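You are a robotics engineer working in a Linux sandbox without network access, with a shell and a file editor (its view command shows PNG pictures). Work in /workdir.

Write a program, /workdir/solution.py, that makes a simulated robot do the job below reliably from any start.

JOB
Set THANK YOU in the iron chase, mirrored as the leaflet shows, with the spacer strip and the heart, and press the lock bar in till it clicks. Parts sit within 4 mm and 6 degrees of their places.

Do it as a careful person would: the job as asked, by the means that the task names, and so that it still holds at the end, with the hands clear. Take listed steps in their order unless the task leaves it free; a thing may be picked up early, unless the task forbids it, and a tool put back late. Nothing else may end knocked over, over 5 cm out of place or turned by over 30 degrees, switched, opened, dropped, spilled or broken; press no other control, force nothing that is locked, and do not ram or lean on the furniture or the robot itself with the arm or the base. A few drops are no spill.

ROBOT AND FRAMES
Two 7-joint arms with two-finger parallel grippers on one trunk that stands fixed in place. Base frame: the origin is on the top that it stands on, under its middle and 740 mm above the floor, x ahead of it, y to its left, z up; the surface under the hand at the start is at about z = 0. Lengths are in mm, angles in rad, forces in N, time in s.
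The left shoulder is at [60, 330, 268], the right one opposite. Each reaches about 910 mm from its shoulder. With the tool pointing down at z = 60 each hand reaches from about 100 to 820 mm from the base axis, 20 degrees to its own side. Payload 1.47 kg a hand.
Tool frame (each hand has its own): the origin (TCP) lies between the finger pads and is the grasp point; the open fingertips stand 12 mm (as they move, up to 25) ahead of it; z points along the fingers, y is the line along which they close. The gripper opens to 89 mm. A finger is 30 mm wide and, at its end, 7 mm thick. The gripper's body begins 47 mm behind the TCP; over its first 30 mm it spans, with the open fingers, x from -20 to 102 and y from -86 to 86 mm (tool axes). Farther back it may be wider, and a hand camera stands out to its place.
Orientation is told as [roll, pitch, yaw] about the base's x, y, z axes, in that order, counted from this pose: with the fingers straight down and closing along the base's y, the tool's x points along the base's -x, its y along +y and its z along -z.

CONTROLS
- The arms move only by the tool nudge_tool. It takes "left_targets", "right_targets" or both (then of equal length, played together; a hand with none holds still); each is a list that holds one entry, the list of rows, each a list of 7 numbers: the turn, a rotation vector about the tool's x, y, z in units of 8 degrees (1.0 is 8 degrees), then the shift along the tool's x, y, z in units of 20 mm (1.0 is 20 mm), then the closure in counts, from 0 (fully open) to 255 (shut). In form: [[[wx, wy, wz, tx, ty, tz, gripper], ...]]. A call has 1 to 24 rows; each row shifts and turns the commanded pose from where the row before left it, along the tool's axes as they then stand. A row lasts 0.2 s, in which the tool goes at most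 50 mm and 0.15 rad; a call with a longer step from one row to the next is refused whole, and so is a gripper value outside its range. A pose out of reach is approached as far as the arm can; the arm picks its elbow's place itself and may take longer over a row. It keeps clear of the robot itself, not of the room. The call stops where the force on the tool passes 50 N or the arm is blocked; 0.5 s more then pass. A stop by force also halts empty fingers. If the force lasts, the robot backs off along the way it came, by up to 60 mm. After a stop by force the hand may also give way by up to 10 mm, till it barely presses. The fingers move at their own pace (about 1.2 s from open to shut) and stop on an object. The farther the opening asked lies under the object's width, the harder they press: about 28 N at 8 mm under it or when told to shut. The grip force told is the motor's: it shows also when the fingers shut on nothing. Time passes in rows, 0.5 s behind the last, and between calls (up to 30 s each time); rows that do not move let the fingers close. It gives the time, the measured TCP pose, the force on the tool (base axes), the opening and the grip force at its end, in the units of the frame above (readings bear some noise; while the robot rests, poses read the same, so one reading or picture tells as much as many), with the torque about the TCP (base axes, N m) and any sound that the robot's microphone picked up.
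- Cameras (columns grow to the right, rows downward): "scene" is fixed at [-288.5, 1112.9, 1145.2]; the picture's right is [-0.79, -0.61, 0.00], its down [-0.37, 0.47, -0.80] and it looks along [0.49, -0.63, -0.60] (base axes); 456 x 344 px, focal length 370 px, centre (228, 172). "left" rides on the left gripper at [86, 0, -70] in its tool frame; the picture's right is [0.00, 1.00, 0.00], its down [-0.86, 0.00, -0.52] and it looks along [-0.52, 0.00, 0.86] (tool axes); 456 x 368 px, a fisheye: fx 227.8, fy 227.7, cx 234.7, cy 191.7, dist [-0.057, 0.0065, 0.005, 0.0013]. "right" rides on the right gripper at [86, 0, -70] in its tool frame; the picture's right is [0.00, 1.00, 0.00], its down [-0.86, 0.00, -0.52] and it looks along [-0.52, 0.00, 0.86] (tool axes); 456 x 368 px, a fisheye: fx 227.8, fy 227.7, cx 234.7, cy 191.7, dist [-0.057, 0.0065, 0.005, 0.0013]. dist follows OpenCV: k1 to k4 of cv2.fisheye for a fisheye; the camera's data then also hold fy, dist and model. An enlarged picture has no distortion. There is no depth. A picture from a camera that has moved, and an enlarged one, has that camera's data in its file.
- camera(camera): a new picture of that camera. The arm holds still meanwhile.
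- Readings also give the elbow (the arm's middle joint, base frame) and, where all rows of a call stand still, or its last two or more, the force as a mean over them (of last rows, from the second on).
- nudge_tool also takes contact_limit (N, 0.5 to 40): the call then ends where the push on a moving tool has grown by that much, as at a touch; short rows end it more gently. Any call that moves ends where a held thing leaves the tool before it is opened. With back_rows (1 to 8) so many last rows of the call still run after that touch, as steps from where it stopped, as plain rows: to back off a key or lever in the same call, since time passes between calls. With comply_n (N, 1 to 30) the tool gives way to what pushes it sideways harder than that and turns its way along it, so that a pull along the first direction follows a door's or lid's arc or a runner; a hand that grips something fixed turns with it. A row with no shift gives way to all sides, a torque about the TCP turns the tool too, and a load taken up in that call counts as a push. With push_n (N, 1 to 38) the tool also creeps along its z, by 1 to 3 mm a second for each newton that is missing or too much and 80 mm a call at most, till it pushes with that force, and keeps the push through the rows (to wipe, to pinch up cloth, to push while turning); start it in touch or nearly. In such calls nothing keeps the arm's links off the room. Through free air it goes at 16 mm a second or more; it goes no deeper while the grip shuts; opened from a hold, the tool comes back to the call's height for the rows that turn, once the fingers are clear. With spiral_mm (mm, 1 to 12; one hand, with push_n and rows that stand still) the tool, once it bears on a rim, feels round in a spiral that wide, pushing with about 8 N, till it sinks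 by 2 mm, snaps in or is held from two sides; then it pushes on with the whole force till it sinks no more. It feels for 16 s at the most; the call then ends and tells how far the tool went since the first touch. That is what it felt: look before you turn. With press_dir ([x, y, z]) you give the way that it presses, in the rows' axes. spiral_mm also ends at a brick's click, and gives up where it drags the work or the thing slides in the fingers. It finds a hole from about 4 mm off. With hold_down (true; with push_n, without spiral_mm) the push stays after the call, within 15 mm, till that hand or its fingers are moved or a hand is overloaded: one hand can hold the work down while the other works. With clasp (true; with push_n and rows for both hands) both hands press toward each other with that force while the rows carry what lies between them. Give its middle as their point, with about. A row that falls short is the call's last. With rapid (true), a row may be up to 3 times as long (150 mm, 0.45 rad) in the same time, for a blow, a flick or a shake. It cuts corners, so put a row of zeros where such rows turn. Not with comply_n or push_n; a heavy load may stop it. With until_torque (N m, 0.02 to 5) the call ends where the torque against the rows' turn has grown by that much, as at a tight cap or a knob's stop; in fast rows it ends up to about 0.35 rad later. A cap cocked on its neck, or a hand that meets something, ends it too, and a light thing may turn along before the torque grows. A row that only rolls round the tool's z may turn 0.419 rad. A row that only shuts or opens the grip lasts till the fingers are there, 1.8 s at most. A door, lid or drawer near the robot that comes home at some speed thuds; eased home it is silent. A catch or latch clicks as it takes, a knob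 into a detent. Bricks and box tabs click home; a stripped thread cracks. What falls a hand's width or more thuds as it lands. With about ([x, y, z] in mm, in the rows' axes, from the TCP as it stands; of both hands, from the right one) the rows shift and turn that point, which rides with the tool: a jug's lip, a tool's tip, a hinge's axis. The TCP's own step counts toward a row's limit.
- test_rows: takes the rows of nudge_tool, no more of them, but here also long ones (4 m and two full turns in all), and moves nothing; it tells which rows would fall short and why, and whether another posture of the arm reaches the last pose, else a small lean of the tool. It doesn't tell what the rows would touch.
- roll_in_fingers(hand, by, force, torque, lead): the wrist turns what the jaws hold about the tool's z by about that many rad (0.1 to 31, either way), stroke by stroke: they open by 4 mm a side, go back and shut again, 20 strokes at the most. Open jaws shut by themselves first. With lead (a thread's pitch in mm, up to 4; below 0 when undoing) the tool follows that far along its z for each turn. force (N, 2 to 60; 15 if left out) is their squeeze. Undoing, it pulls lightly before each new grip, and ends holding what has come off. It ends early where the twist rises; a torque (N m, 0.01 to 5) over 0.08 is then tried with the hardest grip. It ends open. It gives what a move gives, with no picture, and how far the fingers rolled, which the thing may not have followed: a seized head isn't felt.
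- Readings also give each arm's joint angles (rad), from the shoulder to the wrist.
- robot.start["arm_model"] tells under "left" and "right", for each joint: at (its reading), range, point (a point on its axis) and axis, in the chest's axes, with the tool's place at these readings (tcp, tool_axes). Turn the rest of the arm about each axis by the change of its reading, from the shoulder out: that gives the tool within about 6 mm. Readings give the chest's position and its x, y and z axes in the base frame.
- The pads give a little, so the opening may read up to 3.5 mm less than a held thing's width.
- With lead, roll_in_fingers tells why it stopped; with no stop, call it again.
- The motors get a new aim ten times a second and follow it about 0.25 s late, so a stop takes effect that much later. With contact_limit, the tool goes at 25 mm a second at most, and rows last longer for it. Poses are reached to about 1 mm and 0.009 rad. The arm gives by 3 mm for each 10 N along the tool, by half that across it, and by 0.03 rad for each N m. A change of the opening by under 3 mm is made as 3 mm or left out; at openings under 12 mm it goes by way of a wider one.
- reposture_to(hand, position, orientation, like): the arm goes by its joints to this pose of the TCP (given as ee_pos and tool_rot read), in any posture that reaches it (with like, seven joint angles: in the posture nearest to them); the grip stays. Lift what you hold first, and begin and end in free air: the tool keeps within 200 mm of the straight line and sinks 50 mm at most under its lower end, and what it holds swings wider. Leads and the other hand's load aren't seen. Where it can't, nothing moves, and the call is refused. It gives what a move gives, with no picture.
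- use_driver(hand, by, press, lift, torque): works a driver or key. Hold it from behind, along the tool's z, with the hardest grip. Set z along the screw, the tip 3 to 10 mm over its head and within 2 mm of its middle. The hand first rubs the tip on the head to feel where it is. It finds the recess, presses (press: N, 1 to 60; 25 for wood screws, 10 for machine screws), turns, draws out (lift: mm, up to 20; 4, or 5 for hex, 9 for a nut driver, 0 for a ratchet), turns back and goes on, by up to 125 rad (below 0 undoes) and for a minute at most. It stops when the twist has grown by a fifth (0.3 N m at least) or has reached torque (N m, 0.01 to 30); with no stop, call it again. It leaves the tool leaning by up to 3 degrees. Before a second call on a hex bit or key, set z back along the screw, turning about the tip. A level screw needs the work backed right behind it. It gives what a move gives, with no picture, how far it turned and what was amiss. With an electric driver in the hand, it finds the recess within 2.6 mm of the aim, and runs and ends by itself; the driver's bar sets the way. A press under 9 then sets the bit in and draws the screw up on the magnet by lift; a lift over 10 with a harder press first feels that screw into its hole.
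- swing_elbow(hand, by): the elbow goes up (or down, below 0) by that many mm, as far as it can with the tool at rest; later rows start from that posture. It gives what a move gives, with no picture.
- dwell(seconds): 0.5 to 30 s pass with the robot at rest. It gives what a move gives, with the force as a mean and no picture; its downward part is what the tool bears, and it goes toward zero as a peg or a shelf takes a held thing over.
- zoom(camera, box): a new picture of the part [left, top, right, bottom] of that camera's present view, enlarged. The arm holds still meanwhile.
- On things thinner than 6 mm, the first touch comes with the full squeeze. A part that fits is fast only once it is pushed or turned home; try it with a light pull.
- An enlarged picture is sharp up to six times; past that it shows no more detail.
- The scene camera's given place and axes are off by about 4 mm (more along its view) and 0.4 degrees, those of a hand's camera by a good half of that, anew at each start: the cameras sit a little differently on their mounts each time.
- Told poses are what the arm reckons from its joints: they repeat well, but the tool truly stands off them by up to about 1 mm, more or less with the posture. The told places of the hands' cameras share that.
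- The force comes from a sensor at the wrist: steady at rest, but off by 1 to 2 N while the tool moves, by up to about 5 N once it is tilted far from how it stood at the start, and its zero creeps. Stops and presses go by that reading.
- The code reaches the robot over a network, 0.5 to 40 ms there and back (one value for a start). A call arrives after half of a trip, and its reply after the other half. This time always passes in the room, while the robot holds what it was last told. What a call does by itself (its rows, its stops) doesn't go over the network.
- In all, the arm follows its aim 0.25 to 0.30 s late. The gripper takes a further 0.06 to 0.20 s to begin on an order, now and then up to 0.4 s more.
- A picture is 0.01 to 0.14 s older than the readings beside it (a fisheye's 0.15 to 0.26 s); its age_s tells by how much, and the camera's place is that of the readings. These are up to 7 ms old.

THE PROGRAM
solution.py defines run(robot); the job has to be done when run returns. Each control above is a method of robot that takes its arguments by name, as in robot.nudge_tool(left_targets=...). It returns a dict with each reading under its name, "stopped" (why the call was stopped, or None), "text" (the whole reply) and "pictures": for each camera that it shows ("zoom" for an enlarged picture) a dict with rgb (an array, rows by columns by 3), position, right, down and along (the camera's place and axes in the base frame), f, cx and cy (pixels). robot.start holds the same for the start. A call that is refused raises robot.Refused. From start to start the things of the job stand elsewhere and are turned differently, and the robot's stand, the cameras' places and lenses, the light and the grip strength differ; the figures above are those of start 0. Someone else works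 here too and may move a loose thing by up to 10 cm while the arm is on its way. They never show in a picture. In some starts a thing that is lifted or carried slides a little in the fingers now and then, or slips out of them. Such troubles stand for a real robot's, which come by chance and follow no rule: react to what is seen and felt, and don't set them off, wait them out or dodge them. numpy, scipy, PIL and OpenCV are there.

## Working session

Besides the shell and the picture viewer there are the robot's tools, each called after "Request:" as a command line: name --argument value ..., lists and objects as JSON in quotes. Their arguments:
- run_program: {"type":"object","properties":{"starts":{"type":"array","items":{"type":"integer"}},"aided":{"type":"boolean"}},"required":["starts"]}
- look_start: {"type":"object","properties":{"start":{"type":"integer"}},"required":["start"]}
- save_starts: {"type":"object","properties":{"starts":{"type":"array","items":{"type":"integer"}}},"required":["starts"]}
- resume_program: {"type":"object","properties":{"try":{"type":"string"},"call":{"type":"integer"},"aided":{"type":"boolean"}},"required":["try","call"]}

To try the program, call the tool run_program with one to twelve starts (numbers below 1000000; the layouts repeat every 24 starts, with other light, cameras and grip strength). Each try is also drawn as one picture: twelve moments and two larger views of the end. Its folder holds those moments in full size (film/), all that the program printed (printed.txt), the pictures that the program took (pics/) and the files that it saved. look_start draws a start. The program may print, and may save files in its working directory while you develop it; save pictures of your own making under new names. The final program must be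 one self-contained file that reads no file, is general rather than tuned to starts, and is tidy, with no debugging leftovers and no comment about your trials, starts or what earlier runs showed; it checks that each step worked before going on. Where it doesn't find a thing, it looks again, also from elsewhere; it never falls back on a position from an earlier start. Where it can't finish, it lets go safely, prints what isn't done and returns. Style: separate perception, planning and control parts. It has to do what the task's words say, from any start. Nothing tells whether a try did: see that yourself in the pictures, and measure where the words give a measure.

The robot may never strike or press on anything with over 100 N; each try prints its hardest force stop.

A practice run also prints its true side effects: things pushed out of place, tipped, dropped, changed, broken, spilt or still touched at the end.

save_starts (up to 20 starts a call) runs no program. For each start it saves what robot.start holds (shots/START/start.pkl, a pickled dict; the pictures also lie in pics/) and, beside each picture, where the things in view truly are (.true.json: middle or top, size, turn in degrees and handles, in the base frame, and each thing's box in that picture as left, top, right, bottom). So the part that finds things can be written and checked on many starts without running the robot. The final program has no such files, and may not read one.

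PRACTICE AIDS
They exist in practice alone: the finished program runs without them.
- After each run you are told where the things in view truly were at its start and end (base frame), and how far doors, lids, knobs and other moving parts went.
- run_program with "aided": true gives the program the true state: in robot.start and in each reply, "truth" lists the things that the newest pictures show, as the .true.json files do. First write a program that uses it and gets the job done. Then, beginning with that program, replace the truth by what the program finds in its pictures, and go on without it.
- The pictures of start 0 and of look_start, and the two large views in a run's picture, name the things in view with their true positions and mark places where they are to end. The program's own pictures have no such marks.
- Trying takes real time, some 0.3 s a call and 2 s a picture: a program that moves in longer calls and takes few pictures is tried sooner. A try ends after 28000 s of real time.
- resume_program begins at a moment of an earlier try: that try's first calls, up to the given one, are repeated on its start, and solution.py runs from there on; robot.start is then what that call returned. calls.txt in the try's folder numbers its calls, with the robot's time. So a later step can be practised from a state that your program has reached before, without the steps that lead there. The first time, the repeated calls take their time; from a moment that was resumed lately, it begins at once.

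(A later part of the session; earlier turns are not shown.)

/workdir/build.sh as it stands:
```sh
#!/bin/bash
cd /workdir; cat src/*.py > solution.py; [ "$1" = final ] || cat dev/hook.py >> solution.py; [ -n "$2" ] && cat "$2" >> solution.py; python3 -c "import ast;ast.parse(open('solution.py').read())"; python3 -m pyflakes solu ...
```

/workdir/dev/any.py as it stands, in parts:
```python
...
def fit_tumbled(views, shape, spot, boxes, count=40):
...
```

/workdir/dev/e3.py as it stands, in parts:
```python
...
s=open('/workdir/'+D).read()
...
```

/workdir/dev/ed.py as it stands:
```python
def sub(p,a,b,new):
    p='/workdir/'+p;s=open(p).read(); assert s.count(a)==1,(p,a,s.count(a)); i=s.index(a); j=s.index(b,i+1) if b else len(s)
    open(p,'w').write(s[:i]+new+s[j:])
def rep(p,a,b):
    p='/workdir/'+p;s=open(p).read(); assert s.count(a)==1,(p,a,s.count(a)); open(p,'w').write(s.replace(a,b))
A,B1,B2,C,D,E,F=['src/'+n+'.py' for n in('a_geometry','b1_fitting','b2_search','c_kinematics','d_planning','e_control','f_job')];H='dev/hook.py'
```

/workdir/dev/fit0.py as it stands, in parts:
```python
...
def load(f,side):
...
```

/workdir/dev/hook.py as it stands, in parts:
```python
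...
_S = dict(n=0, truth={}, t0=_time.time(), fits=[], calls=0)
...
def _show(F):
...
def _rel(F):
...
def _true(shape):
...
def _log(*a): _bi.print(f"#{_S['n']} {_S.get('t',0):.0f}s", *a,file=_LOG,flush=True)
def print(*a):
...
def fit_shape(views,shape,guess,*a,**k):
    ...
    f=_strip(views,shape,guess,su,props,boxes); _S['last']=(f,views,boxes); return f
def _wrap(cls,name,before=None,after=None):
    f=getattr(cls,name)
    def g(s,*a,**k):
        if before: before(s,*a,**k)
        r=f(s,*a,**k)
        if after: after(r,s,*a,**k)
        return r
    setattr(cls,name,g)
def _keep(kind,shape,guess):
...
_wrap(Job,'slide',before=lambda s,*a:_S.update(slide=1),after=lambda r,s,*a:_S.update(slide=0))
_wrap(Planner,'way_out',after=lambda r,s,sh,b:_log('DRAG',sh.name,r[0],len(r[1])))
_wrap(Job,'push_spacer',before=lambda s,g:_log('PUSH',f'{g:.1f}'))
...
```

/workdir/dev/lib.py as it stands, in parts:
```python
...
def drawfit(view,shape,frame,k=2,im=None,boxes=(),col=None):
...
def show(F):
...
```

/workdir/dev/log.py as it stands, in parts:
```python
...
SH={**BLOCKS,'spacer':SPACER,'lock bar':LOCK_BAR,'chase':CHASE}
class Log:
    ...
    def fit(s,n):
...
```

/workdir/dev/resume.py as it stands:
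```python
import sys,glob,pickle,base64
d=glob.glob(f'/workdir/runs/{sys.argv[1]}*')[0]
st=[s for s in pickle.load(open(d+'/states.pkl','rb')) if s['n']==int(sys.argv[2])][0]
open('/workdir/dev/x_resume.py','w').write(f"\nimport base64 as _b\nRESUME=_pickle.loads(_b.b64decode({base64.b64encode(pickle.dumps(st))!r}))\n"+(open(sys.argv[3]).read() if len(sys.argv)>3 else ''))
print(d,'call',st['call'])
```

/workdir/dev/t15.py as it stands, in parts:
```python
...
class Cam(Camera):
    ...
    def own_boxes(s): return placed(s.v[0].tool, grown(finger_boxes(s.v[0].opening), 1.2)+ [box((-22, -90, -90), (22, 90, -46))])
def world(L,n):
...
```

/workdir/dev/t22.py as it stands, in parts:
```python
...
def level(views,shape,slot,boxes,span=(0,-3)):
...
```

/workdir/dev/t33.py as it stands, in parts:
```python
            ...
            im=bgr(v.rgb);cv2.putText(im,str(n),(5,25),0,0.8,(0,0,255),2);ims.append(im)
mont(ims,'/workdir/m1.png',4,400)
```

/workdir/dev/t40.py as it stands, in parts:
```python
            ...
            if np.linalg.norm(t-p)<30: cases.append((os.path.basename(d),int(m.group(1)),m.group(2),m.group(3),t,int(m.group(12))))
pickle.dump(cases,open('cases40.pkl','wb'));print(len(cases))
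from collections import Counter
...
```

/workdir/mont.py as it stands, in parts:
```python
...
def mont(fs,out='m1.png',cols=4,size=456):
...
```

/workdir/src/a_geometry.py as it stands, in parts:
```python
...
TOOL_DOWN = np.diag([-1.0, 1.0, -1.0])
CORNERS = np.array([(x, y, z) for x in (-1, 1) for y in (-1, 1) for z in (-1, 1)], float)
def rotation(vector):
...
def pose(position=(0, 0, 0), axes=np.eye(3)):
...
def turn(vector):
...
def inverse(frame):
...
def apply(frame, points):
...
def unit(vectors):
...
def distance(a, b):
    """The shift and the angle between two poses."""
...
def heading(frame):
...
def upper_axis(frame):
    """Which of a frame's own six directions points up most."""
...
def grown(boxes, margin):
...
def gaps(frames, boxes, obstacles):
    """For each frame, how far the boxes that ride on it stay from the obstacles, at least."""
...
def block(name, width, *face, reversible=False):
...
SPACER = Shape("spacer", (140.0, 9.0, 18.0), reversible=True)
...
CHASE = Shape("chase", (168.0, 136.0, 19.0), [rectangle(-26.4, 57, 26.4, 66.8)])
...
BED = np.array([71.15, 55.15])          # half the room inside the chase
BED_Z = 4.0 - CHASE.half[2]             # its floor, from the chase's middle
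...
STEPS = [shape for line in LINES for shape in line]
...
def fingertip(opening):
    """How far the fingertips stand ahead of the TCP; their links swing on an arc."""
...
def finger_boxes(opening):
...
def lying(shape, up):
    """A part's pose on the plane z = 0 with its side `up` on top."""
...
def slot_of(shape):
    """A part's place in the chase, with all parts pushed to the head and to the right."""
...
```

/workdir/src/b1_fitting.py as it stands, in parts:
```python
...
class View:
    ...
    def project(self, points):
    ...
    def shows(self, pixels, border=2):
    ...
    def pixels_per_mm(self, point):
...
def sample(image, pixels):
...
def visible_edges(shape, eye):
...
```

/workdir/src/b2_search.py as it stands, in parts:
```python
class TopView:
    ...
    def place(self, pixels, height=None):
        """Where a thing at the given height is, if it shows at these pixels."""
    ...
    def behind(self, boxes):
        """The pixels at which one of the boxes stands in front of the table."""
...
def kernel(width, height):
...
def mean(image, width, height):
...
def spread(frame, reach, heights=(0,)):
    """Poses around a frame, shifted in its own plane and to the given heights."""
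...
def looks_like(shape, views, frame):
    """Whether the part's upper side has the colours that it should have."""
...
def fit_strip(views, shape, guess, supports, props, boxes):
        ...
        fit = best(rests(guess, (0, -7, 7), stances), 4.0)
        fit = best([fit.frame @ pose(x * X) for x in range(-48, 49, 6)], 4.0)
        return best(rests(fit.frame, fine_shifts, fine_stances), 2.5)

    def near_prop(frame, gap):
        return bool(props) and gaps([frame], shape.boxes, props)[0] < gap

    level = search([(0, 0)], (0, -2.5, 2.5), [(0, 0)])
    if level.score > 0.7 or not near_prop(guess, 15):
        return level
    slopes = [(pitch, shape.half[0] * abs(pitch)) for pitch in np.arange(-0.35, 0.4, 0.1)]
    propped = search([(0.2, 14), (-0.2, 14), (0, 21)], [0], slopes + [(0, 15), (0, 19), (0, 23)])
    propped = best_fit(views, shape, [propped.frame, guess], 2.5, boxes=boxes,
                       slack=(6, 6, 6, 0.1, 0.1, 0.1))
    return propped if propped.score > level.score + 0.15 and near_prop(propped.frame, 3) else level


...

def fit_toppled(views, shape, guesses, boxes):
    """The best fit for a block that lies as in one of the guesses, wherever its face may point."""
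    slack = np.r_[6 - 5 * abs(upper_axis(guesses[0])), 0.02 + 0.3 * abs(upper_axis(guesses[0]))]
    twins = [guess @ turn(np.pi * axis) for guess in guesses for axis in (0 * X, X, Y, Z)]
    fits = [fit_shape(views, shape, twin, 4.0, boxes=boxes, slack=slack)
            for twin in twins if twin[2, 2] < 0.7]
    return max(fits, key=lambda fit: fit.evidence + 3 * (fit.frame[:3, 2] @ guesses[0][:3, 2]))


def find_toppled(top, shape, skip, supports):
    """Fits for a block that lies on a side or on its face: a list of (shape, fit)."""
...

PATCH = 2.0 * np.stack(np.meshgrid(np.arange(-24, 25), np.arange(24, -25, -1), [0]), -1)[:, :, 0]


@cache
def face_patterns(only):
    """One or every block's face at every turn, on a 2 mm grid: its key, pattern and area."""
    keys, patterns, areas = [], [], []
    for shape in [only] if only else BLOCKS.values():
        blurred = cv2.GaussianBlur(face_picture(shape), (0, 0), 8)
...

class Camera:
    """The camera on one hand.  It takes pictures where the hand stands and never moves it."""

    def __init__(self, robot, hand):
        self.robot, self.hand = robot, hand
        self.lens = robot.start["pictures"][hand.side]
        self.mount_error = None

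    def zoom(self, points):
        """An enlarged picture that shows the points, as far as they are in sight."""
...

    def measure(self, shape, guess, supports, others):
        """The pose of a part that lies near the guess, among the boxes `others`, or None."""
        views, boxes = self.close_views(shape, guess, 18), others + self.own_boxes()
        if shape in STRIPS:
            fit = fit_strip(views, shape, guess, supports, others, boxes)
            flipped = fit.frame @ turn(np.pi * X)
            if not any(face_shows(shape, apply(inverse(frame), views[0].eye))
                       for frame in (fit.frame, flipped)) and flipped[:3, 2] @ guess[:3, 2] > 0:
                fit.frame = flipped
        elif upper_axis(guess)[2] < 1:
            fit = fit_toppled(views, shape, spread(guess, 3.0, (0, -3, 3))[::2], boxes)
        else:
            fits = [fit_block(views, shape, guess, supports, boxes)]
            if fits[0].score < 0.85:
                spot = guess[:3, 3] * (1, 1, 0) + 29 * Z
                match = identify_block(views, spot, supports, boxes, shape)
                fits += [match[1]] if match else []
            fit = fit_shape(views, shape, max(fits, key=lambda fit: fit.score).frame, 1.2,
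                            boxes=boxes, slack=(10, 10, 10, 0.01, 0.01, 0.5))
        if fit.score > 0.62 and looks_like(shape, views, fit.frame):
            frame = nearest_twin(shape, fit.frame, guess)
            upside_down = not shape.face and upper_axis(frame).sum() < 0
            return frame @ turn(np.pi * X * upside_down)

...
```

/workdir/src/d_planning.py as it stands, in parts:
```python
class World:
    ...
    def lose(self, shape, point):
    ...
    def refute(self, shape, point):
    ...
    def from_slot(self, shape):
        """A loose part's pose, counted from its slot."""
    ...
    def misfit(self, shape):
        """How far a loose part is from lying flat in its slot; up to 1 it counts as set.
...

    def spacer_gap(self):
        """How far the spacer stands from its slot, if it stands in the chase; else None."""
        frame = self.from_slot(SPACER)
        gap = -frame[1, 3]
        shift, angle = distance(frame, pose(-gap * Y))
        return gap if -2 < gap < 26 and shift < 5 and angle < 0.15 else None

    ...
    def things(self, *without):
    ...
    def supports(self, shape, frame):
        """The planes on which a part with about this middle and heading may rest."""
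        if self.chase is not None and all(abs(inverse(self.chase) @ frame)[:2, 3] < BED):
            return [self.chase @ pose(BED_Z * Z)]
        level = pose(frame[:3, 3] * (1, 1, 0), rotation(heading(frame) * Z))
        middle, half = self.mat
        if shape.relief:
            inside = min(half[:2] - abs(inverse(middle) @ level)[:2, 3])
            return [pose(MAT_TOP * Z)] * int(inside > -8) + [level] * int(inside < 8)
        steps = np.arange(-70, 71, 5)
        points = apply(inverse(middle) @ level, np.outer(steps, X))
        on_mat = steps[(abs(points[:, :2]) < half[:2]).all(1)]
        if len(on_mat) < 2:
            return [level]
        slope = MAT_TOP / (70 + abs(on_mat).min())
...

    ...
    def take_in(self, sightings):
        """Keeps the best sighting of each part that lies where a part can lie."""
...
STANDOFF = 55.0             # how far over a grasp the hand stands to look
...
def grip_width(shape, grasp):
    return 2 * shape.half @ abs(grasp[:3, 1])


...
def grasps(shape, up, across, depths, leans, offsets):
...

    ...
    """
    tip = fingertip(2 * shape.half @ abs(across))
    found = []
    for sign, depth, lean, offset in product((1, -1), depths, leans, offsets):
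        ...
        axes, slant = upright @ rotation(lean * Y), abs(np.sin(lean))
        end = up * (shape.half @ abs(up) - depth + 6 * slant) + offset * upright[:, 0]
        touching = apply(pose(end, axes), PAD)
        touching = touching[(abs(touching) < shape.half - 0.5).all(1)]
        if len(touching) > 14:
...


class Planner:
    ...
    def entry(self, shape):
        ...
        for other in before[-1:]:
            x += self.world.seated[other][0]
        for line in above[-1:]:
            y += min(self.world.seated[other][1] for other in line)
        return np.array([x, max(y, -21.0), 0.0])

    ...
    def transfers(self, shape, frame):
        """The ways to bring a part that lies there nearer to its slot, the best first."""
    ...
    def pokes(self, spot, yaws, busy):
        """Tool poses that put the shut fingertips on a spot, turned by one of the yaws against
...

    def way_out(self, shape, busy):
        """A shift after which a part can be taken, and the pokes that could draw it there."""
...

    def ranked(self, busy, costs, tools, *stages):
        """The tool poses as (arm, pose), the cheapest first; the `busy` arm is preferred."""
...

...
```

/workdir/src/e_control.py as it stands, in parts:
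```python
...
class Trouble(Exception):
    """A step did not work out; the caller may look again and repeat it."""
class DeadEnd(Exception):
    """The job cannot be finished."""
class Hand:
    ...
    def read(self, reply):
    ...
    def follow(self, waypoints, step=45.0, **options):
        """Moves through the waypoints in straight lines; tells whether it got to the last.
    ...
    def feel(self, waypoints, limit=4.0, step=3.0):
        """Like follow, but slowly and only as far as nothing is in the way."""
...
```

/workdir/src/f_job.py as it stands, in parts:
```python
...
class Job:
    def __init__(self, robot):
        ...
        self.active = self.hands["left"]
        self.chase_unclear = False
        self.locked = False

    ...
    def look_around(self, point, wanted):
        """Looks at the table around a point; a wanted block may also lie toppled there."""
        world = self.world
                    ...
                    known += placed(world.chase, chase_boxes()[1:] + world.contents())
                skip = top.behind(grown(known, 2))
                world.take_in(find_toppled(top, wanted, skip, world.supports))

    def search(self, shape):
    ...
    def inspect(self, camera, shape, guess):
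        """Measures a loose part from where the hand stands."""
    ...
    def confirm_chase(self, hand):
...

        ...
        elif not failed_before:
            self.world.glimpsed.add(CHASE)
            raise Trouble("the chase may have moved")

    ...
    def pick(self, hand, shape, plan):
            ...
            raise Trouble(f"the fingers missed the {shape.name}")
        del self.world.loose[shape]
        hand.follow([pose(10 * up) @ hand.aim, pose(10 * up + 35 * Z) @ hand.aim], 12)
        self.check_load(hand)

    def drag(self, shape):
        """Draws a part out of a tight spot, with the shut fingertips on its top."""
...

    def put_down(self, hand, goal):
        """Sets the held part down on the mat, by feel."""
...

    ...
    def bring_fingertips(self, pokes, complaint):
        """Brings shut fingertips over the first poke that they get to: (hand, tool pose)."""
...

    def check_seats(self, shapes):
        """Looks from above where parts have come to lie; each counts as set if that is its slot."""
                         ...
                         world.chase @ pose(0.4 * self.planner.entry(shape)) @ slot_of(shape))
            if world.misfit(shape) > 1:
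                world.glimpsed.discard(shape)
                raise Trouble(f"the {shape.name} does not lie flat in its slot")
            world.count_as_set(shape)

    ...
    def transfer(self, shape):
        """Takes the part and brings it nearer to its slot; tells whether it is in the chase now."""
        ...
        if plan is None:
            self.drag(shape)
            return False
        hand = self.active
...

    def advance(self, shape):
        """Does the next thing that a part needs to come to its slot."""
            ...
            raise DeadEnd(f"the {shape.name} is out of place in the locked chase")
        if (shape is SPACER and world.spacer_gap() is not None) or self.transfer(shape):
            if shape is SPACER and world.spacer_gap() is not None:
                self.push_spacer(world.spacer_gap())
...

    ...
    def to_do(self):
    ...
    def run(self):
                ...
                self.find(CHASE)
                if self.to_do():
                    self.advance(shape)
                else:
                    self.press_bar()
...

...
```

```bash
cd /workdir/dev && cat > t41.py <<'EOF'
from t15 import *
exec(open('any.py').read())
cases=pickle.load(open('cases40.pkl','rb'));ims=[]
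Ls={}
for run,n,name,ok,t,T in cases:
    L=Ls.setdefault(run,None) or Ls.__setitem__(run,Log(run)) or Ls[run]
    e=L.fit(n);w,_=world(L,n);c=Cam(L,n);sh=SH[name];t0=time.time()
    boxes=w.things(sh)+c.own_boxes()
    f,r=fit_tumbled(c.v,sh,e[5][:3,3],boxes)
    tilt=np.degrees(np.arccos(f.frame[2,2]))
    err=f.frame[:3,3]+f.frame[:3,2]*sh.relief/2-t
    print(run,n,name,ok,f'T{T} -> {tilt:.0f}',err.round(0),f'{f.score:.2f} {f.count} rough {r.score:.2f}',looks_like(sh,c.v,f.frame),f'{time.time()-t0:.1f}s','' if abs(tilt-T)<8 and np.linalg.norm(err)<7 else 'BAD')
    if not(abs(tilt-T)<8 and np.linalg.norm(err)<7) and len(ims)<12:
        im=drawfit(c.v[0],sh,f.frame,k=2,boxes=boxes);cv2.putText(im,f'{run} {n} {f.score:.2f}',(5,40),0,1.2,(0,0,255),3);ims.append(im)
if ims: mont(ims,'/workdir/m1.png',4,400)
EOF
python3 t41.py
```

```text
021_start10 169 A True T38 -> 39 [ 1. -2.  3.] 0.88 134 rough 0.88 True 0.5s 
022_start5 62 A True T90 -> 89 [-1.  0.  3.] 0.92 73 rough 0.93 True 0.4s 
022_start5 202 A False T180 -> 179 [0. 0. 2.] 0.99 72 rough 0.99 True 0.4s 
022_start5 222 A True T180 -> 179 [ 0. -1.  1.] 0.99 62 rough 0.99 True 0.5s 
022_start5 225 A True T180 -> 179 [2. 0. 2.] 0.95 73 rough 0.95 True 0.4s 
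022_start5 241 A True T90 -> 91 [4. 1. 2.] 0.87 125 rough 0.71 True 0.4s 
022_start5 244 A True T90 -> 91 [3. 1. 2.] 0.88 125 rough 0.73 True 0.4s 
022_start7 183 T True T90 -> 90 [-1. -0.  2.] 0.97 73 rough 0.97 True 0.5s 
022_start7 191 T True T90 -> 91 [ 1. -1.  3.] 0.97 119 rough 0.94 True 0.4s 
022_start7 194 T True T90 -> 91 [ 1. -1.  3.] 0.96 119 rough 0.93 True 0.4s 
022_start7 247 H True T90 -> 90 [1. 0. 3.] 1.00 72 rough 1.00 True 0.6s 
022_start7 252 H True T90 -> 66 [-6. -7. -6.] 0.73 72 rough 0.71 True 0.4s BAD
023_start101 93 H True T90 -> 90 [-2.  0.  2.] 0.99 73 rough 0.99 True 0.4s 
023_start101 101 H True T90 -> 24 [-3. -1. -2.] 0.83 53 rough 0.84 False 0.4s BAD
023_start106 104 A True T39 -> 129 [-0. -1. -8.] 0.71 76 rough 0.73 True 0.5s BAD
035_start104 149 H False T141 -> 142 [-1. -0.  2.] 0.90 72 rough 0.91 True 0.4s 
035_start104 165 H False T141 -> 142 [-1. -0.  2.] 0.89 72 rough 0.90 True 0.4s 
035_start118 254 A False T90 -> 91 [0. 1. 1.] 0.95 101 rough 0.88 True 0.5s 
035_start118 267 A True T90 -> 52 [-2. -0.  3.] 0.85 31 rough 0.73 True 0.5s BAD
035_start118 271 A True T90 -> 90 [0. 3. 1.] 0.97 72 rough 0.97 True 0.5s 
035_start118 274 A True T90 -> 90 [-1.  0.  1.] 0.97 72 rough 0.97 True 0.5s 
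035_start118 277 A True T90 -> 90 [1. 3. 1.] 0.97 72 rough 0.97 True 0.5s 
035_start118 280 A True T90 -> 90 [1. 3. 1.] 0.97 72 rough 0.97 True 0.5s 
035_start118 302 A True T90 -> 161 [ 2.  3. -1.] 0.65 73 rough 0.64 True 0.4s BAD
035_start118 310 A True T90 -> 90 [2. 4. 1.] 0.97 72 rough 0.98 True 0.4s 
035_start147 243 N False T155 -> 100 [-4. -9. -5.] 0.63 72 rough 0.84 True 0.6s BAD
035_start147 263 N False T155 -> 156 [ 1. -0.  2.] 0.96 73 rough 0.96 True 0.4s 
035_start147 280 N False T155 -> 156 [ 1. -0.  2.] 0.96 73 rough 0.96 True 0.4s 
035_start147 296 N False T155 -> 155 [-0. -2.  2.] 0.93 93 rough 0.93 True 0.4s 
035_start147 315 N True T155 -> 156 [1. 0. 2.] 0.97 73 rough 0.97 True 0.4s 
035_start147 319 N False T155 -> 156 [-0. -2.  2.] 0.98 93 rough 0.98 True 0.4s 
035_start149 148 A True T90 -> 89 [-1. -1. -0.] 0.89 109 rough 0.98 True 0.4s 
035_start149 152 A True T90 -> 94 [-1. -1.  1.] 0.83 117 rough 0.87 True 0.4s 
035_start151 279 K False T43 -> 42 [-0. -1.  1.] 0.91 109 rough 0.90 True 0.6s 
035_start151 307 K True T43 -> 68 [ 4. -1.  0.] 0.78 68 rough 0.82 True 0.4s BAD
035_start151 312 K False T43 -> 141 [ 1.  1. -1.] 0.87 61 rough 0.84 True 0.4s BAD
035_start151 332 K True T43 -> 29 [ -8.  -0. -12.] 0.78 32 rough 0.85 True 0.4s BAD
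```

View /workdir/m1.png

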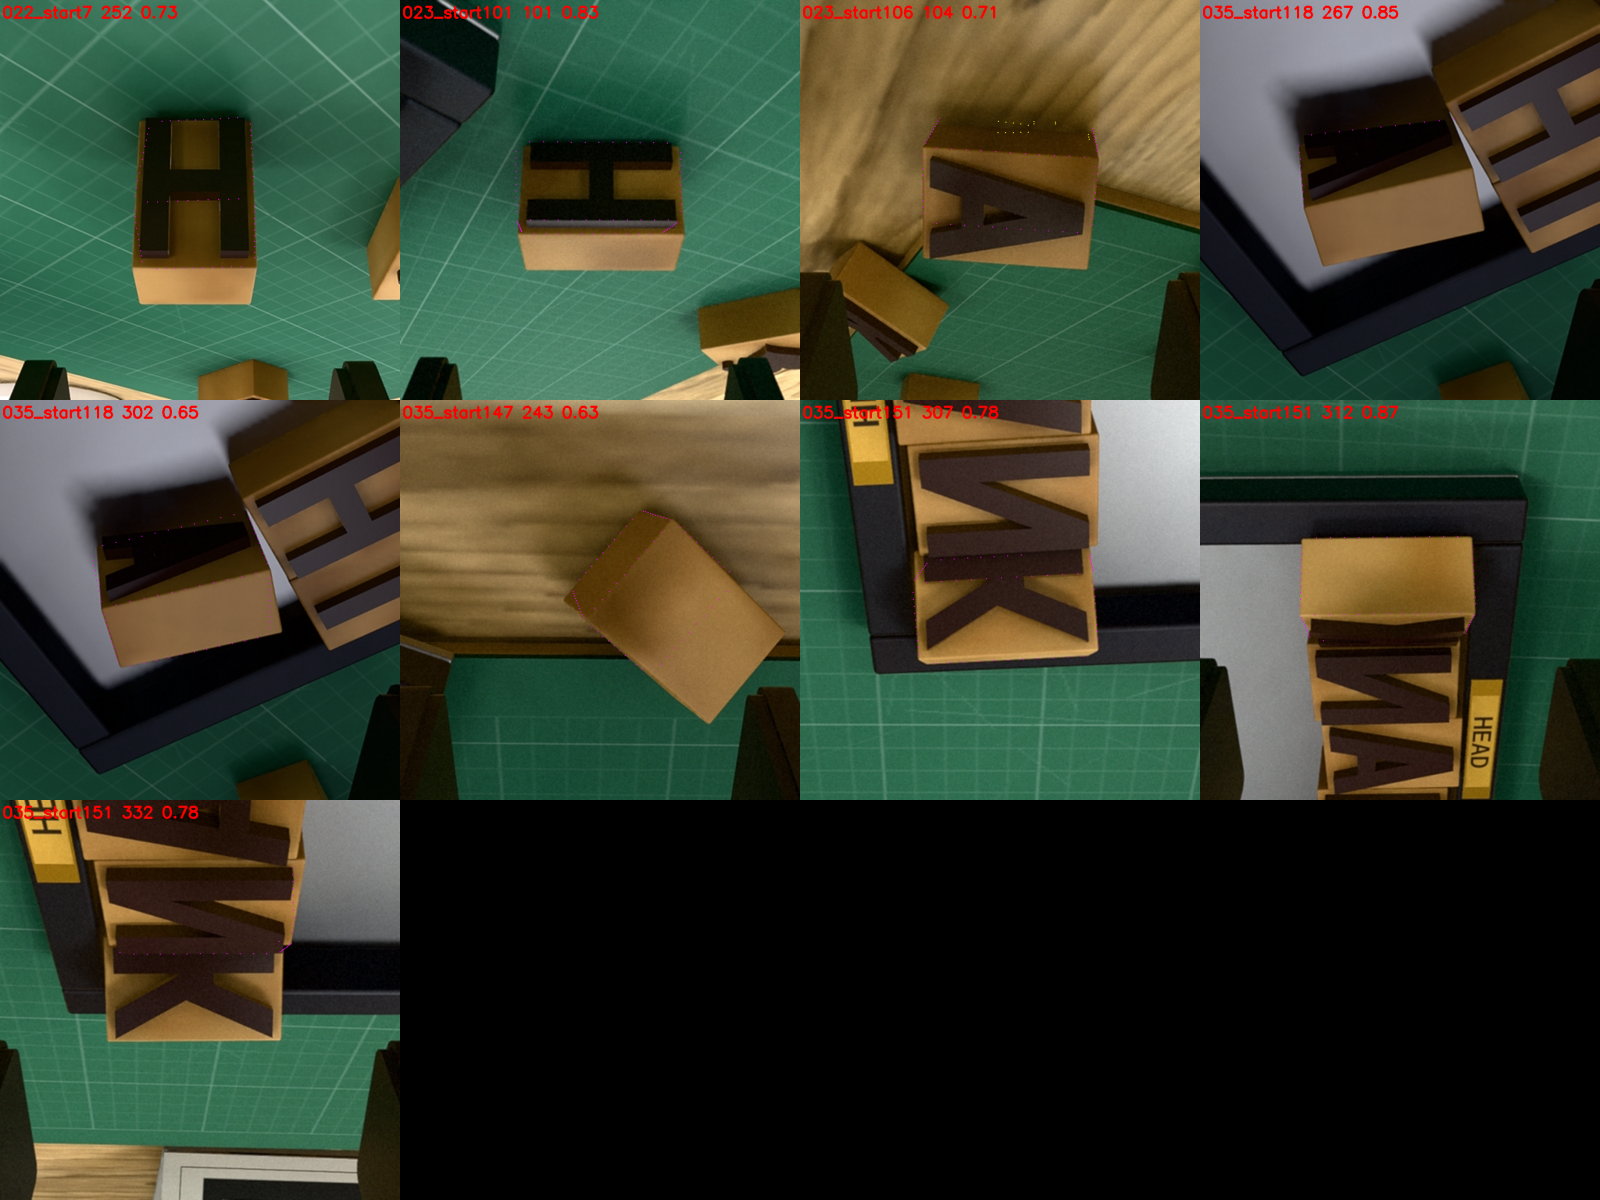

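```bash
cd /workdir/dev && cat > any.py <<'EOF'
SQUARE = np.stack(np.meshgrid(np.arange(-56.0, 57), np.arange(-56.0, 57), [0]), -1)[:, :, 0]
BINS = 12


@cache
def aspects(shape):
    """A block at all turns, as seen from 200 mm above: for each, the turn, the cells of SQUARE on
    its edges, counted from the middle, in the layer of their direction, and their weights."""
    found = []
    for k in range(280):
        z = 1 - (k + 0.5) / 140
        eye = rotation(2.4 * k * Z) @ (np.sqrt(1 - z * z), 0, z)
        if z < 0.2 and eye[1] < -0.05:
            continue
        edges = visible_edges(shape, 200 * eye)[::2]
        for angle in np.radians(np.arange(0, 360, 12)):
            axes = rotation(angle * Z) @ rotation(unit(np.cross(eye, Z)) * np.arccos(z))
            points, (dx, dy, _) = edges.points @ axes.T, axes @ edges.tangents.T
            x, y = np.round(points[:, :2] / (1 - points[:, 2:] / 200)).T
            layer = np.round(np.arctan2(dy, dx) / np.pi * BINS) % BINS
            cells = (layer * len(SQUARE) + y) * len(SQUARE) + x
            found.append((axes, cells.astype(int), np.hypot(dx, dy) / np.hypot(dx, dy).sum()))
    return found


def box_guesses(view, shape, spot, count):
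    """Poses, at any tilt, in which a block near the spot would have its edges where some show."""
    toward = unit(view.eye - spot)
    plane = pose(spot, rotation(unit(np.cross(Z, toward)) * np.arccos(toward[2])))
    tones = cv2.GaussianBlur(view.tones, (0, 0), 0.5 * view.pixels_per_mm(spot))
    patch = sample(tones, view.project(apply(plane, SQUARE)))
    slope = (cv2.Sobel(patch, -1, 1, 0) + 1j * cv2.Sobel(patch, -1, 0, 1)) / 8
    warmth = np.log(patch[..., 0] / patch[..., 2])
    warm = cv2.dilate(np.clip(warmth / np.percentile(warmth, 96), 0, 1) ** PW, np.ones((3, 3)))
    layers = []
    for k in range(BINS):
        turned = slope * np.exp(-1j * np.pi * k / BINS)
        step = np.maximum(np.linalg.norm(turned.imag, axis=2) - 2 * np.linalg.norm(turned.real, axis=2), 0)
        layers.append(cv2.blur(cv2.dilate(warm * step / (step + G0), np.ones((3, 3))), (3, 3)))
    layers = np.ravel(layers)
    shifts = SQUARE[40:-40:2, 40:-40:2].reshape(-1, 3)
    middles = ((shifts[:, :2] + 56) @ (1, len(SQUARE))).astype(int)
    matches = []
    for axes, cells, weights in aspects(shape):
        values = layers[middles[:, None] + cells] @ weights
        matches.append(((values.max()-B0)*len(cells)**PC, plane @ pose(shifts[values.argmax()], axes)))
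    matches.sort(key=lambda match: -match[0])
    return [frame for _, frame in matches[:count]]

G0=0.15;PW=1;PC=float(os.environ.get('PC',0.3));B0=0.15
def fit_tumbled(views, shape, spot, boxes, count=80):
    view = max(views, key=lambda view: view.shows(view.project(spot + PATCH[::3, ::3])).sum())
    free = (8, 8, 8, 0.3, 0.3, 0.3)
    def merit(fit):
        return fit.evidence + 20 * looks_like(shape, views, fit.frame)
    rough = [fit_shape([view], shape, guess, 3.5, boxes=boxes, slack=free)
             for guess in box_guesses(view, shape, spot, count)]
    rough.sort(key=lambda fit: -merit(fit))
    fits = [fit_shape(views, shape, fit.frame @ turn(np.pi * axis), 1.5, boxes=boxes, slack=free)
            for fit in rough[:3] for axis in (0 * X, X, Y, Z)]
    return max(fits, key=merit), rough[0]
EOF
python3 t41.py | awk '{print $1,$2,$3,$4,$5,$6,$7,$8,$9,$10,$11,$12,$13,$14,$15,$16,$17,$18,$19}' | cut -c5-
```

```text
start10 169 A True T38 -> 39 [ 1. -2. 3.] 0.88 134 rough 0.91 True 1.7s  
start5 62 A True T90 -> 89 [-1. 0. 3.] 0.92 73 rough 0.92 True 1.1s   
start5 202 A False T180 -> 179 [0. 0. 2.] 0.99 72 rough 0.99 True 1.2s   
start5 222 A True T180 -> 179 [ 0. -1. 1.] 1.00 31 rough 0.97 True 1.1s  
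start5 225 A True T180 -> 179 [2. 0. 2.] 0.95 73 rough 0.95 True 1.3s   
start5 241 A True T90 -> 91 [4. 1. 2.] 0.87 125 rough 0.87 True 1.2s   
start5 244 A True T90 -> 91 [3. 1. 2.] 0.88 125 rough 0.89 True 1.2s   
start7 183 T True T90 -> 90 [-1. -0. 1.] 0.97 73 rough 0.97 True 1.7s   
start7 191 T True T90 -> 91 [ 1. -1. 3.] 0.97 119 rough 0.97 True 1.2s  
start7 194 T True T90 -> 91 [ 1. -1. 3.] 0.96 119 rough 0.96 True 1.2s  
start7 247 H True T90 -> 90 [1. 0. 3.] 1.00 72 rough 1.00 True 1.6s   
start7 252 H True T90 -> 90 [-1. -1. 4.] 0.95 140 rough 0.95 True 1.3s   
start101 93 H True T90 -> 90 [-2. 0. 2.] 0.99 73 rough 0.99 True 1.2s   
start101 101 H True T90 -> 90 [-2. 1. 1.] 0.97 106 rough 0.97 True 1.2s   
start106 104 A True T39 -> 39 [ 0. -3. 1.] 0.88 133 rough 0.88 True 1.3s  
start104 149 H False T141 -> 142 [-1. -0. 2.] 0.90 72 rough 0.90 True 1.1s   
start104 165 H False T141 -> 142 [-1. -0. 2.] 0.89 72 rough 0.89 True 1.1s   
start118 254 A False T90 -> 91 [0. 1. 1.] 0.95 101 rough 0.92 True 1.2s   
start118 267 A True T90 -> 91 [0. 0. 1.] 0.95 101 rough 0.94 True 1.2s   
start118 271 A True T90 -> 90 [0. 3. 1.] 0.97 72 rough 0.97 True 1.1s   
start118 274 A True T90 -> 90 [1. 3. 1.] 0.97 72 rough 0.97 True 1.1s   
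start118 277 A True T90 -> 90 [-1. 0. 1.] 0.97 72 rough 0.97 True 1.1s   
start118 280 A True T90 -> 90 [1. 3. 1.] 0.97 72 rough 0.97 True 1.1s   
start118 302 A True T90 -> 91 [-0. 1. 1.] 0.94 101 rough 0.94 True 1.2s   
start118 310 A True T90 -> 90 [2. 4. 1.] 0.97 72 rough 0.97 True 1.1s   
start147 243 N False T155 -> 156 [ 2. -2. 2.] 0.96 50 rough 0.78 True 1.6s  
start147 263 N False T155 -> 156 [ 1. -0. 2.] 0.96 73 rough 0.96 True 1.2s  
start147 280 N False T155 -> 156 [ 1. -0. 2.] 0.96 73 rough 0.96 True 1.2s  
start147 296 N False T155 -> 155 [-0. -2. 2.] 0.94 93 rough 0.93 True 1.2s   
start147 315 N True T155 -> 156 [1. 0. 2.] 0.97 73 rough 0.97 True 1.2s   
start147 319 N False T155 -> 156 [-0. -2. 2.] 0.98 93 rough 0.98 True 1.3s   
start149 148 A True T90 -> 89 [-1. -1. -0.] 0.89 109 rough 0.89 True 1.3s   
start149 152 A True T90 -> 94 [-1. -1. 1.] 0.84 115 rough 0.83 True 1.3s   
start151 279 K False T43 -> 42 [-0. -1. 1.] 0.91 109 rough 0.91 True 1.7s   
start151 307 K True T43 -> 44 [ 1. -2. 1.] 0.96 86 rough 0.97 True 1.2s  
start151 312 K False T43 -> 141 [ 1. 1. -1.] 0.86 62 rough 0.85 True 1.2s BAD 
start151 332 K True T43 -> 44 [ 2. -1. 1.] 0.93 89 rough 0.93 True 1.1s  
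```

```bash
cd /workdir/dev && cat > p1.py <<'EOF'
from ed import *
sub(B2,'def fit_toppled(','PATCH = 2.0','')
rep(B2,'''PATCH = 2.0 * np.stack(np.meshgrid(np.arange(-24, 25), np.arange(24, -25, -1), [0]), -1)[:, :, 0]
''','''PATCH = 2.0 * np.stack(np.meshgrid(np.arange(-24, 25), np.arange(24, -25, -1), [0]), -1)[:, :, 0]
SQUARE = np.stack(np.meshgrid(np.arange(-56.0, 57), np.arange(-56.0, 57), [0]), -1)[:, :, 0]
DIRECTIONS = 12


def best_view(views, spot):
    return max(views, key=lambda view: view.shows(view.project(spot + PATCH[::3, ::3])).sum())
''')
rep(B2,'''    view = max(views, key=lambda view: view.shows(view.project(spot + PATCH[::3, ::3])).sum())
    feature''','''    view = best_view(views, spot)
    feature''')
rep(B2,'''class Camera:
''','''@cache
def aspects(shape):
    """A block at all turns, seen from 200 mm above: a list of (turn, cells, weights).

    The cells are those of SQUARE that its edges cross, counted from the middle, in a stack with
    one layer for each direction of an edge.
    """
    found = []
    for k, z in enumerate(np.linspace(0.996, -0.996, 280)):
        eye = rotation(2.4 * k * Z) @ (np.sqrt(1 - z * z), 0, z)
        edges = visible_edges(shape, 200 * eye)[::2]
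        for angle in np.radians(np.arange(0, 360, 12)) if z > 0.2 or eye[1] > -0.05 else []:
            axes = rotation(angle * Z) @ rotation(unit(np.cross(eye, Z)) * np.arccos(z))
            points, (dx, dy, _) = edges.points @ axes.T, axes @ edges.tangents.T
            x, y = np.round(points[:, :2] / (1 - points[:, 2:] / 200)).T
            layer = np.round(np.arctan2(dy, dx) / np.pi * DIRECTIONS) % DIRECTIONS
            cells = (layer * len(SQUARE) + y) * len(SQUARE) + x
            found.append((axes, cells.astype(int), np.hypot(dx, dy) / np.hypot(dx, dy).sum()))
    return found


def edge_layers(view, plane):
    """For each direction, how much each cell of SQUARE looks like such an edge of a block."""
    tones = cv2.GaussianBlur(view.tones, (0, 0), 0.5 * view.pixels_per_mm(plane[:3, 3]))
    patch = sample(tones, view.project(apply(plane, SQUARE)))
    slope = cv2.Sobel(patch, -1, 1, 0) + 1j * cv2.Sobel(patch, -1, 0, 1)
    warmth, near = np.log(patch[..., 0] / patch[..., 2]), np.ones((3, 3))
    warm = cv2.dilate(np.clip(warmth / max(np.percentile(warmth, 96), 0.1), 0, 1), near)
    for k in range(DIRECTIONS):
        turned = slope * np.exp(-1j * np.pi * k / DIRECTIONS)
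        across, along = np.linalg.norm([turned.imag, turned.real], axis=3)
        step = np.maximum(across - 2 * along, 0)
        yield cv2.blur(cv2.dilate(warm * step / (step + 1.2), near), near.shape)


def fit_tumbled(views, shape, guess, boxes):
    """The best fit for a block near the guess at any tilt; of like turns, the one nearest to it."""
    def merit(fit):
        return (fit.evidence + 20 * looks_like(shape, views, fit.frame)
                + 1.5 * np.sum(fit.frame[:3, :3] * guess[:3, :3]))

    view = best_view(views, guess[:3, 3])
    toward = unit(view.eye - guess[:3, 3])
    plane = pose(guess[:3, 3], rotation(unit(np.cross(Z, toward)) * np.arccos(toward[2])))
    layers, shifts = np.ravel(list(edge_layers(view, plane))), SQUARE[40:-40:2, 40:-40:2]
    middles = (shifts - SQUARE[0, 0]).astype(int).reshape(-1, 3) @ (1, len(SQUARE), 0)
    matches = []
    for axes, cells, weights in aspects(shape):
        values = (layers[middles[:, None] + cells] @ weights - 0.15) * len(cells) ** 0.3
        matches.append((values.max(), pose(shifts.reshape(-1, 3)[values.argmax()], axes)))
    options = dict(boxes=boxes, slack=(8, 8, 8, 0.3, 0.3, 0.3))
    rough = [fit_shape([view], shape, plane @ frame, 3.5, **options)
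             for _, frame in sorted(matches, key=lambda match: -match[0])[:80]]
    return max((fit_shape(views, shape, fit.frame @ turn(np.pi * axis), 1.5, **options)
                for fit in sorted(rough, key=merit)[-3:] for axis in (0 * X, X, Y, Z)), key=merit)


def warm_spots(top, skip):
    """Places with the colour of a block's bare wood, outside the pixels to skip."""
    red, _, blue = cv2.split(cv2.GaussianBlur(top.rgb, (0, 0), 1.0) + 6)
    warmth = cv2.morphologyEx(np.maximum(np.log(red / blue), 0), cv2.MORPH_TOPHAT, kernel(80, 80))
    warmth = mean(warmth * (top.valid & ~skip & (red > 1.6 * blue)), 20, 20)
    spots = []
    while len(spots) < 4 and warmth.max() > 0.2:
        at = cv2.minMaxLoc(warmth)[3]
        spots.append(top.place(at, 22.0))
        cv2.circle(warmth, at, int(35 / top.MM), 0, -1)
    return spots


class Camera:
''')
rep(B2,'''    def measure(self, shape, guess, supports, others):''','''    def find_tumbled(self, top, shape, known):
        """Sightings of a block that lies anyhow in a top view, beside the `known` boxes."""
        found = []
        for spot in warm_spots(top, top.behind(grown(known, 2))):
            views = [self.zoom(spot + 50 * CORNERS * (1, 1, 0.3))]
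            fit = fit_tumbled(views, shape, pose(spot, TOOL_DOWN), known + top.boxes)
            if fit.score > 0.7 and fit.count > 25 and looks_like(shape, views, fit.frame):
                found.append((shape, fit))
        return found

    def measure(self, shape, guess, supports, others):''')
rep(B2,'''            fit = fit_toppled(views, shape, spread(guess, 3.0, (0, -3, 3))[::2], boxes)
''','''            fit = fit_tumbled(views, shape, guess, boxes)
''')
rep(B2,'''                            boxes=boxes, slack=(10, 10, 10, 0.01, 0.01, 0.5))
''','''                            boxes=boxes, slack=(10, 10, 10, 0.01, 0.01, 0.5))
            if fit.score < 0.75:
                tumbled = fit_tumbled(views, shape, guess, boxes)
                fit = tumbled if tumbled.score > max(fit.score + 0.1, 0.78) else fit
''')
rep(B2,'''    if level.score > 0.7 or not near_prop(guess, 15):
        return level''','''    trust = level.score - 0.3 * near_prop(level.frame, -4)
    if trust > 0.7 or not near_prop(guess, 15):
        return level''')
rep(B2,'propped.score > level.score + 0.15 and','propped.score > trust + 0.15 and')
rep(F,'''                skip = top.behind(grown(known, 2))
                world.take_in(find_toppled(top, wanted, skip, world.supports))
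''','''                world.take_in(camera.find_tumbled(top, wanted, known))
''')
rep(F,'a wanted block may also lie toppled there','a wanted block may lie anyhow there')

# grips across the relief
rep(D,'''    return 2 * shape.half @ abs(grasp[:3, 1])
''','''    return (shape.size + shape.relief * Z) @ abs(grasp[:3, 1])
''')
rep(D,'''    tip = fingertip(2 * shape.half @ abs(across))
''','''    tip = fingertip((shape.size + shape.relief * Z) @ abs(across))
    middle = shape.relief / 2 * abs(across[2]) * Z
''')
rep(D,'''        end = up * (shape.half @ abs(up) - depth + 6 * slant) + offset * upright[:, 0]
''','''        end = middle + up * (shape.half @ abs(up) - depth + 6 * slant) + offset * upright[:, 0]
''')

# drawing blocks home
rep(D,'''    def spacer_gap(self):''','''    def over_bed(self, frame):
        return self.chase is not None and all(abs(inverse(self.chase) @ frame)[:2, 3] < BED)

    def askew(self, shape):
        """Whether a loose block lies flat in the bed, about the right way round, but not home."""
        frame = self.from_slot(shape)
        flat = shape.relief and frame[2, 2] > 0.97 and abs(frame[2, 3]) < 6.5
        return bool(flat and self.over_bed(self.loose[shape]) and abs(heading(frame)) < 0.5
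                    and max(*abs(frame[:2, 3]) / 5, abs(heading(frame)) / 0.08) > 1)

    def spacer_gap(self):''')
rep(D,'''        if self.chase is not None and all(abs(inverse(self.chase) @ frame)[:2, 3] < BED):
            return [self.chase @ pose(BED_Z''','''        if self.over_bed(frame):
            return [self.chase @ pose(BED_Z''')
rep(D,'''            x += self.world.seated[other][0]''','''            x += self.world.seated.get(other, 0 * X)[0]''')
rep(D,'''min(self.world.seated[other][1] for other in line)''','''min(self.world.seated.get(other, 0 * X)[1] for other in line)''')
sub(D,'    def way_out(self, shape, busy):','    def ranked(','''    def pokes_on(self, shape, busy):
        """The pokes that put the fingertips on top of a loose part, and on nothing else."""
        frame = self.world.loose[shape]
        up, obstacles = upper_axis(frame), self.world.obstacles(frame[:3, 3], shape)
        top = (frame @ pose(shape.half * up + shape.relief * (up[2] > 0) * Z)
               @ pose(axes=lying(shape, up)[:3, :3].T))
        return [(arm, tool) for shift in (0 * X, 4 * X, -4 * X, 4 * Y, -4 * Y)
                for arm, tool in self.pokes(top @ pose(shift), np.arange(4) * np.pi / 2, busy)
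                if gaps([tool], finger_boxes(0), obstacles)[0] > 0.3]

    def slides(self, shape, moves, give):
        """Whether a loose part can make these moves, running at most `give` into anything."""
        frame = self.world.loose[shape]
        passing = np.array([np.eye(4), *moves]) @ frame
        room = np.array([gaps(passing, shape.boxes, [thing])
                         for thing in self.world.obstacles(frame[:3, 3], shape)])
        return all(room.min(1) > np.minimum(room[:, 0] - 0.5, 2) - give)

    def way_out(self, shape):
        """A list with the one shift after which a part can be taken, if there is any."""
        frame = self.world.loose[shape]
        for length, angle in product((15, 30, 50), np.arange(8) * np.pi / 4):
            way = length * rotation((heading(frame) + angle) * Z)[:, 0]
            moves = [pose(share * way) for share in (0.25, 0.5, 0.75, 1)]
            if self.slides(shape, moves, 0.0) and self.transfers(shape, moves[2] @ frame):
                return moves[-1:]
        return []

    def way_in(self, shape):
        """Moves that slide an askew block into its slot and a little beyond, if there is a way."""
        slot, frame = self.world.chase @ slot_of(shape), self.world.from_slot(shape)
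        start = *frame[:2, 3], heading(frame)
        for via in ((0, 0, 0), (-6, -6, 0), (-20, -6, 0), (-6, -25, 0), (-25, -25, 0)):
            steps = [slot @ pose((x, y, 0), rotation(angle * Z))
                     for x, y, angle in (*np.linspace(start, via, 7), (0, 0, 0), (2.5, 2.5, 0))]
            moves = np.array(steps) @ inverse(steps[0])
            if self.slides(shape, moves[:-1], 4.0):
                return list(moves[-3:])
        return []

''')
sub(F,'    def drag(self, shape):','    def put_down(','''    def drag(self, shape, moves):
        """Draws a part through the moves, with the shut fingertips on its top."""
        world, start = self.world, self.world.loose[shape]
        hand, tool = self.bring_fingertips(self.planner.pokes_on(shape, self.active.arm),
                                           f"the fingertips do not reach the {shape.name}")
        self.inspect(self.cameras[hand.side], shape, start)
        shift = (world.loose[shape] - start)[:3, 3]
        if np.linalg.norm(shift) > 12 or distance(world.loose[shape], start)[1] > 0.2:
            raise Trouble(f"the {shape.name} does not stay in place")
        hand.feel([pose(shift + 10 * Z) @ tool], 4.0, 5.0)
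        if not hand.feel([pose(shift - 5 * Z) @ tool], 3.0, 1.5):
            hand.follow([move @ pose(-shift * (X + Y)) @ hand.aim for move in moves], 3.0,
                        push_n=4.0)
        hand.shift(STANDOFF * Z, 12)
        world.lose(shape, (moves[-1] @ start)[:3, 3])

    def draw_out(self, shape):
        """Draws a part out of a tight spot."""
        moves = self.planner.way_out(shape)
        try:
            if not moves:
                raise Trouble(f"there is no way to take the {shape.name}")
            self.drag(shape, moves)
        except Trouble:
            if shape in self.world.loose:
                self.world.refute(shape, self.world.loose[shape][:3, 3])
            raise

''')
rep(F,'''            self.drag(shape)
''','''            self.draw_out(shape)
''')
rep(F,'''        del self.world.loose[shape]
''','''        del self.world.loose[shape]
        self.drawn.discard(shape)
''')
rep(F,'''        self.chase_unclear = False
''','''        self.drawn = set()          # blocks that have been drawn home and not lifted since
        self.chase_unclear = False
''')
rep(F,'''        self.world.glimpsed.add(CHASE)
        self.planner.failures[hand.arm].append(self.over_slot''','''        self.world.glimpsed |= {CHASE, *self.world.seated}
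        self.drawn.clear()
        self.planner.failures[hand.arm].append(self.over_slot''')
rep(F,'''            if world.misfit(shape) > 1:
''','''            if world.misfit(shape) > 1 or self.to_draw(shape):
''')
rep(F,'''does not lie flat in its slot''','''does not lie right in its slot''')
rep(F,'''    def check_seats(self, shapes):''','''    def to_draw(self, shape):
        return not self.locked and shape not in self.drawn and self.world.askew(shape)

    def draw_home(self, shape):
        """Slides an askew block up to its neighbour and to the head."""
        self.drawn.add(shape)
        self.world.glimpsed.add(shape)
        if moves := self.planner.way_in(shape):
            self.drag(shape, moves)
            self.check_seats([shape])

    def check_seats(self, shapes):''')
rep(F,'''        if (shape is SPACER and world.spacer_gap() is not None) or self.transfer(shape):
''','''        if self.to_draw(shape):
            self.draw_home(shape)
        elif (shape is SPACER and world.spacer_gap() is not None) or self.transfer(shape):
''')
rep(F,'''                if self.to_do():
                    self.advance(shape)
''','''                if doubtful := [one for one in self.world.seated if one in self.world.glimpsed]:
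                    self.check_seats(doubtful)
                elif self.to_do():
                    self.advance(shape)
''')
rep(H,"lambda r,s,sh,b:_log('DRAG',sh.name,r[0],len(r[1])))","lambda r,s,sh:_log('DRAG',sh.name,r and r[0][:3,3]))\n_wrap(Planner,'way_in',after=lambda r,s,sh:_log('DRAW',sh.name,_rel(s.world.from_slot(sh)),len(r)))")
rep(H,"def _wrap(cls","_tumbled=fit_tumbled\ndef fit_tumbled(views,shape,guess,boxes):\n    f=_tumbled(views,shape,guess,boxes); _S['last']=(f,views,boxes); _keep('tumbled',shape,guess); _log('tumbled',shape.name,f'{f.score:.2f} {f.count}',_show(f.frame),_true(shape)); return f\ndef _wrap(cls")
EOF
python3 p1.py && cd .. && ./build.sh dev && awk 'length>100' src/*.py; sed -n '/^def warm_spots/,/^class Camera/p' src/b2_search.py | head -3; cd dev; sed -i "s/^exec(open('any.py').read())//; s/f,r=fit_tumbled(c.v,sh,e\[5\]\[:3,3\],boxes)/f=r=fit_tumbled(c.v,sh,e[5],boxes)/" t41.py; python3 t41.py | grep -c . ; python3 t41.py | grep BAD
```

```text
2747 solution.py
def warm_spots(top, skip):
    """Places with the colour of a block's bare wood, outside the pixels to skip."""
    red, _, blue = cv2.split(cv2.GaussianBlur(top.rgb, (0, 0), 1.0) + 6)
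37
035_start151 312 K False T43 -> 135 [ 2.  0. -1.] 0.84 62 rough 0.84 True 1.1s BAD
```

```bash
cd /workdir && cat > dev/x_stop.py <<'EOF'

_adv=Job.advance
def _a(job,shape):
    first=_S.setdefault('first',shape)
    if STEPS.index(shape)>STEPS.index(first): raise DeadEnd('dev stop')
    _adv(job,shape)
Job.advance=_a
MOST_TRIES=14
EOF
cat > dev/rs.sh <<'EOF'
#!/bin/bash
cd /workdir; python3 dev/resume.py $1 $2 ${3:-dev/x_stop.py} && ./build.sh dev dev/x_resume.py
EOF
cat > dev/lg.sh <<'EOF'
#!/bin/bash
cd /workdir; d=$(ls -d runs/${1:-*} | sort | tail -1); echo $d; grep -E "${2:-DROP|SEATED|Again|measure|tumbled|release|DRA[GW]|PICK|  !|Not done}" $d/log.txt | sed -e 's/array(//g; s/  */ /g' | cut -c1-${3:-150} | head -${4:-50}
EOF
chmod +x dev/rs.sh dev/lg.sh; dev/rs.sh 035_start151 369
```

```text
/workdir/runs/035_start151 call 369
2758 solution.py
```

Request:
resume_program --try "035_start151" --call 369 --aided true

```text
start 151: the program ran to its end; ended at 825 s after 131 calls; force stops 0; side effects: none; picture: runs/036_start151/film.png
truly, at the start (base frame, mm): iron chase middle [217.0, 5.0, 18.0], turned -177.0 degrees; letter t block middle [293.0, 162.0, 20.0], turned 39.0 degrees; letter h block middle [403.0, -112.0, 20.0], turned -1.0 degrees; letter a block middle [152.0, 219.0, 18.0], turned 49.0 degrees; letter n block middle [185.0, 131.0, 20.0], turned 46.0 degrees; letter k block middle [440.0, 313.0, 20.0], turned 166.0 degrees; letter y block middle [293.0, 290.0, 20.0], turned 69.0 degrees; letter o block middle [285.0, 418.0, 20.0], turned 45.0 degrees; letter u block middle [227.0, -354.0, 20.0], turned -88.0 degrees; heart block middle [384.0, -284.0, 20.0], turned -44.0 degrees; spacer strip middle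 [162.0, 419.0, 17.0], turned 168.0 degrees; lock bar middle [388.0, 184.0, 16.0], turned 119.0 degrees; wood type leaflet middle [582.0, 179.0, 133.0], turned -93.0 degrees; letter l block middle [310.0, 360.0, 20.0], turned -100.0 degrees; green work mat middle [310.0, 0.0, 4.0], turned -90.0 degrees; letter e block middle [225.0, 220.0, 20.0], turned -86.0 degrees
truly, at the end (base frame, mm): iron chase middle [217.0, 5.0, 18.0], turned -177.0 degrees; letter t block middle [161.0, -29.0, 24.0], turned -177.0 degrees; letter h block middle [189.0, -27.0, 24.0], turned -177.0 degrees; letter a block middle [218.0, -28.0, 24.0], turned -177.0 degrees; letter n block middle [247.0, -27.0, 24.0], turned -177.0 degrees; letter k block middle [275.0, -26.0, 24.0], turned -177.0 degrees; letter y block middle [293.0, 290.0, 20.0], turned 69.0 degrees; letter o block middle [285.0, 418.0, 20.0], turned 45.0 degrees; letter u block middle [227.0, -354.0, 20.0], turned -88.0 degrees; heart block middle [384.0, -284.0, 20.0], turned -44.0 degrees; spacer strip middle [162.0, 419.0, 17.0], turned 168.0 degrees; lock bar middle [388.0, 184.0, 16.0], turned 119.0 degrees
Not done: spacer, Y, O, U, heart, lock bar, the click; dev stop.
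```

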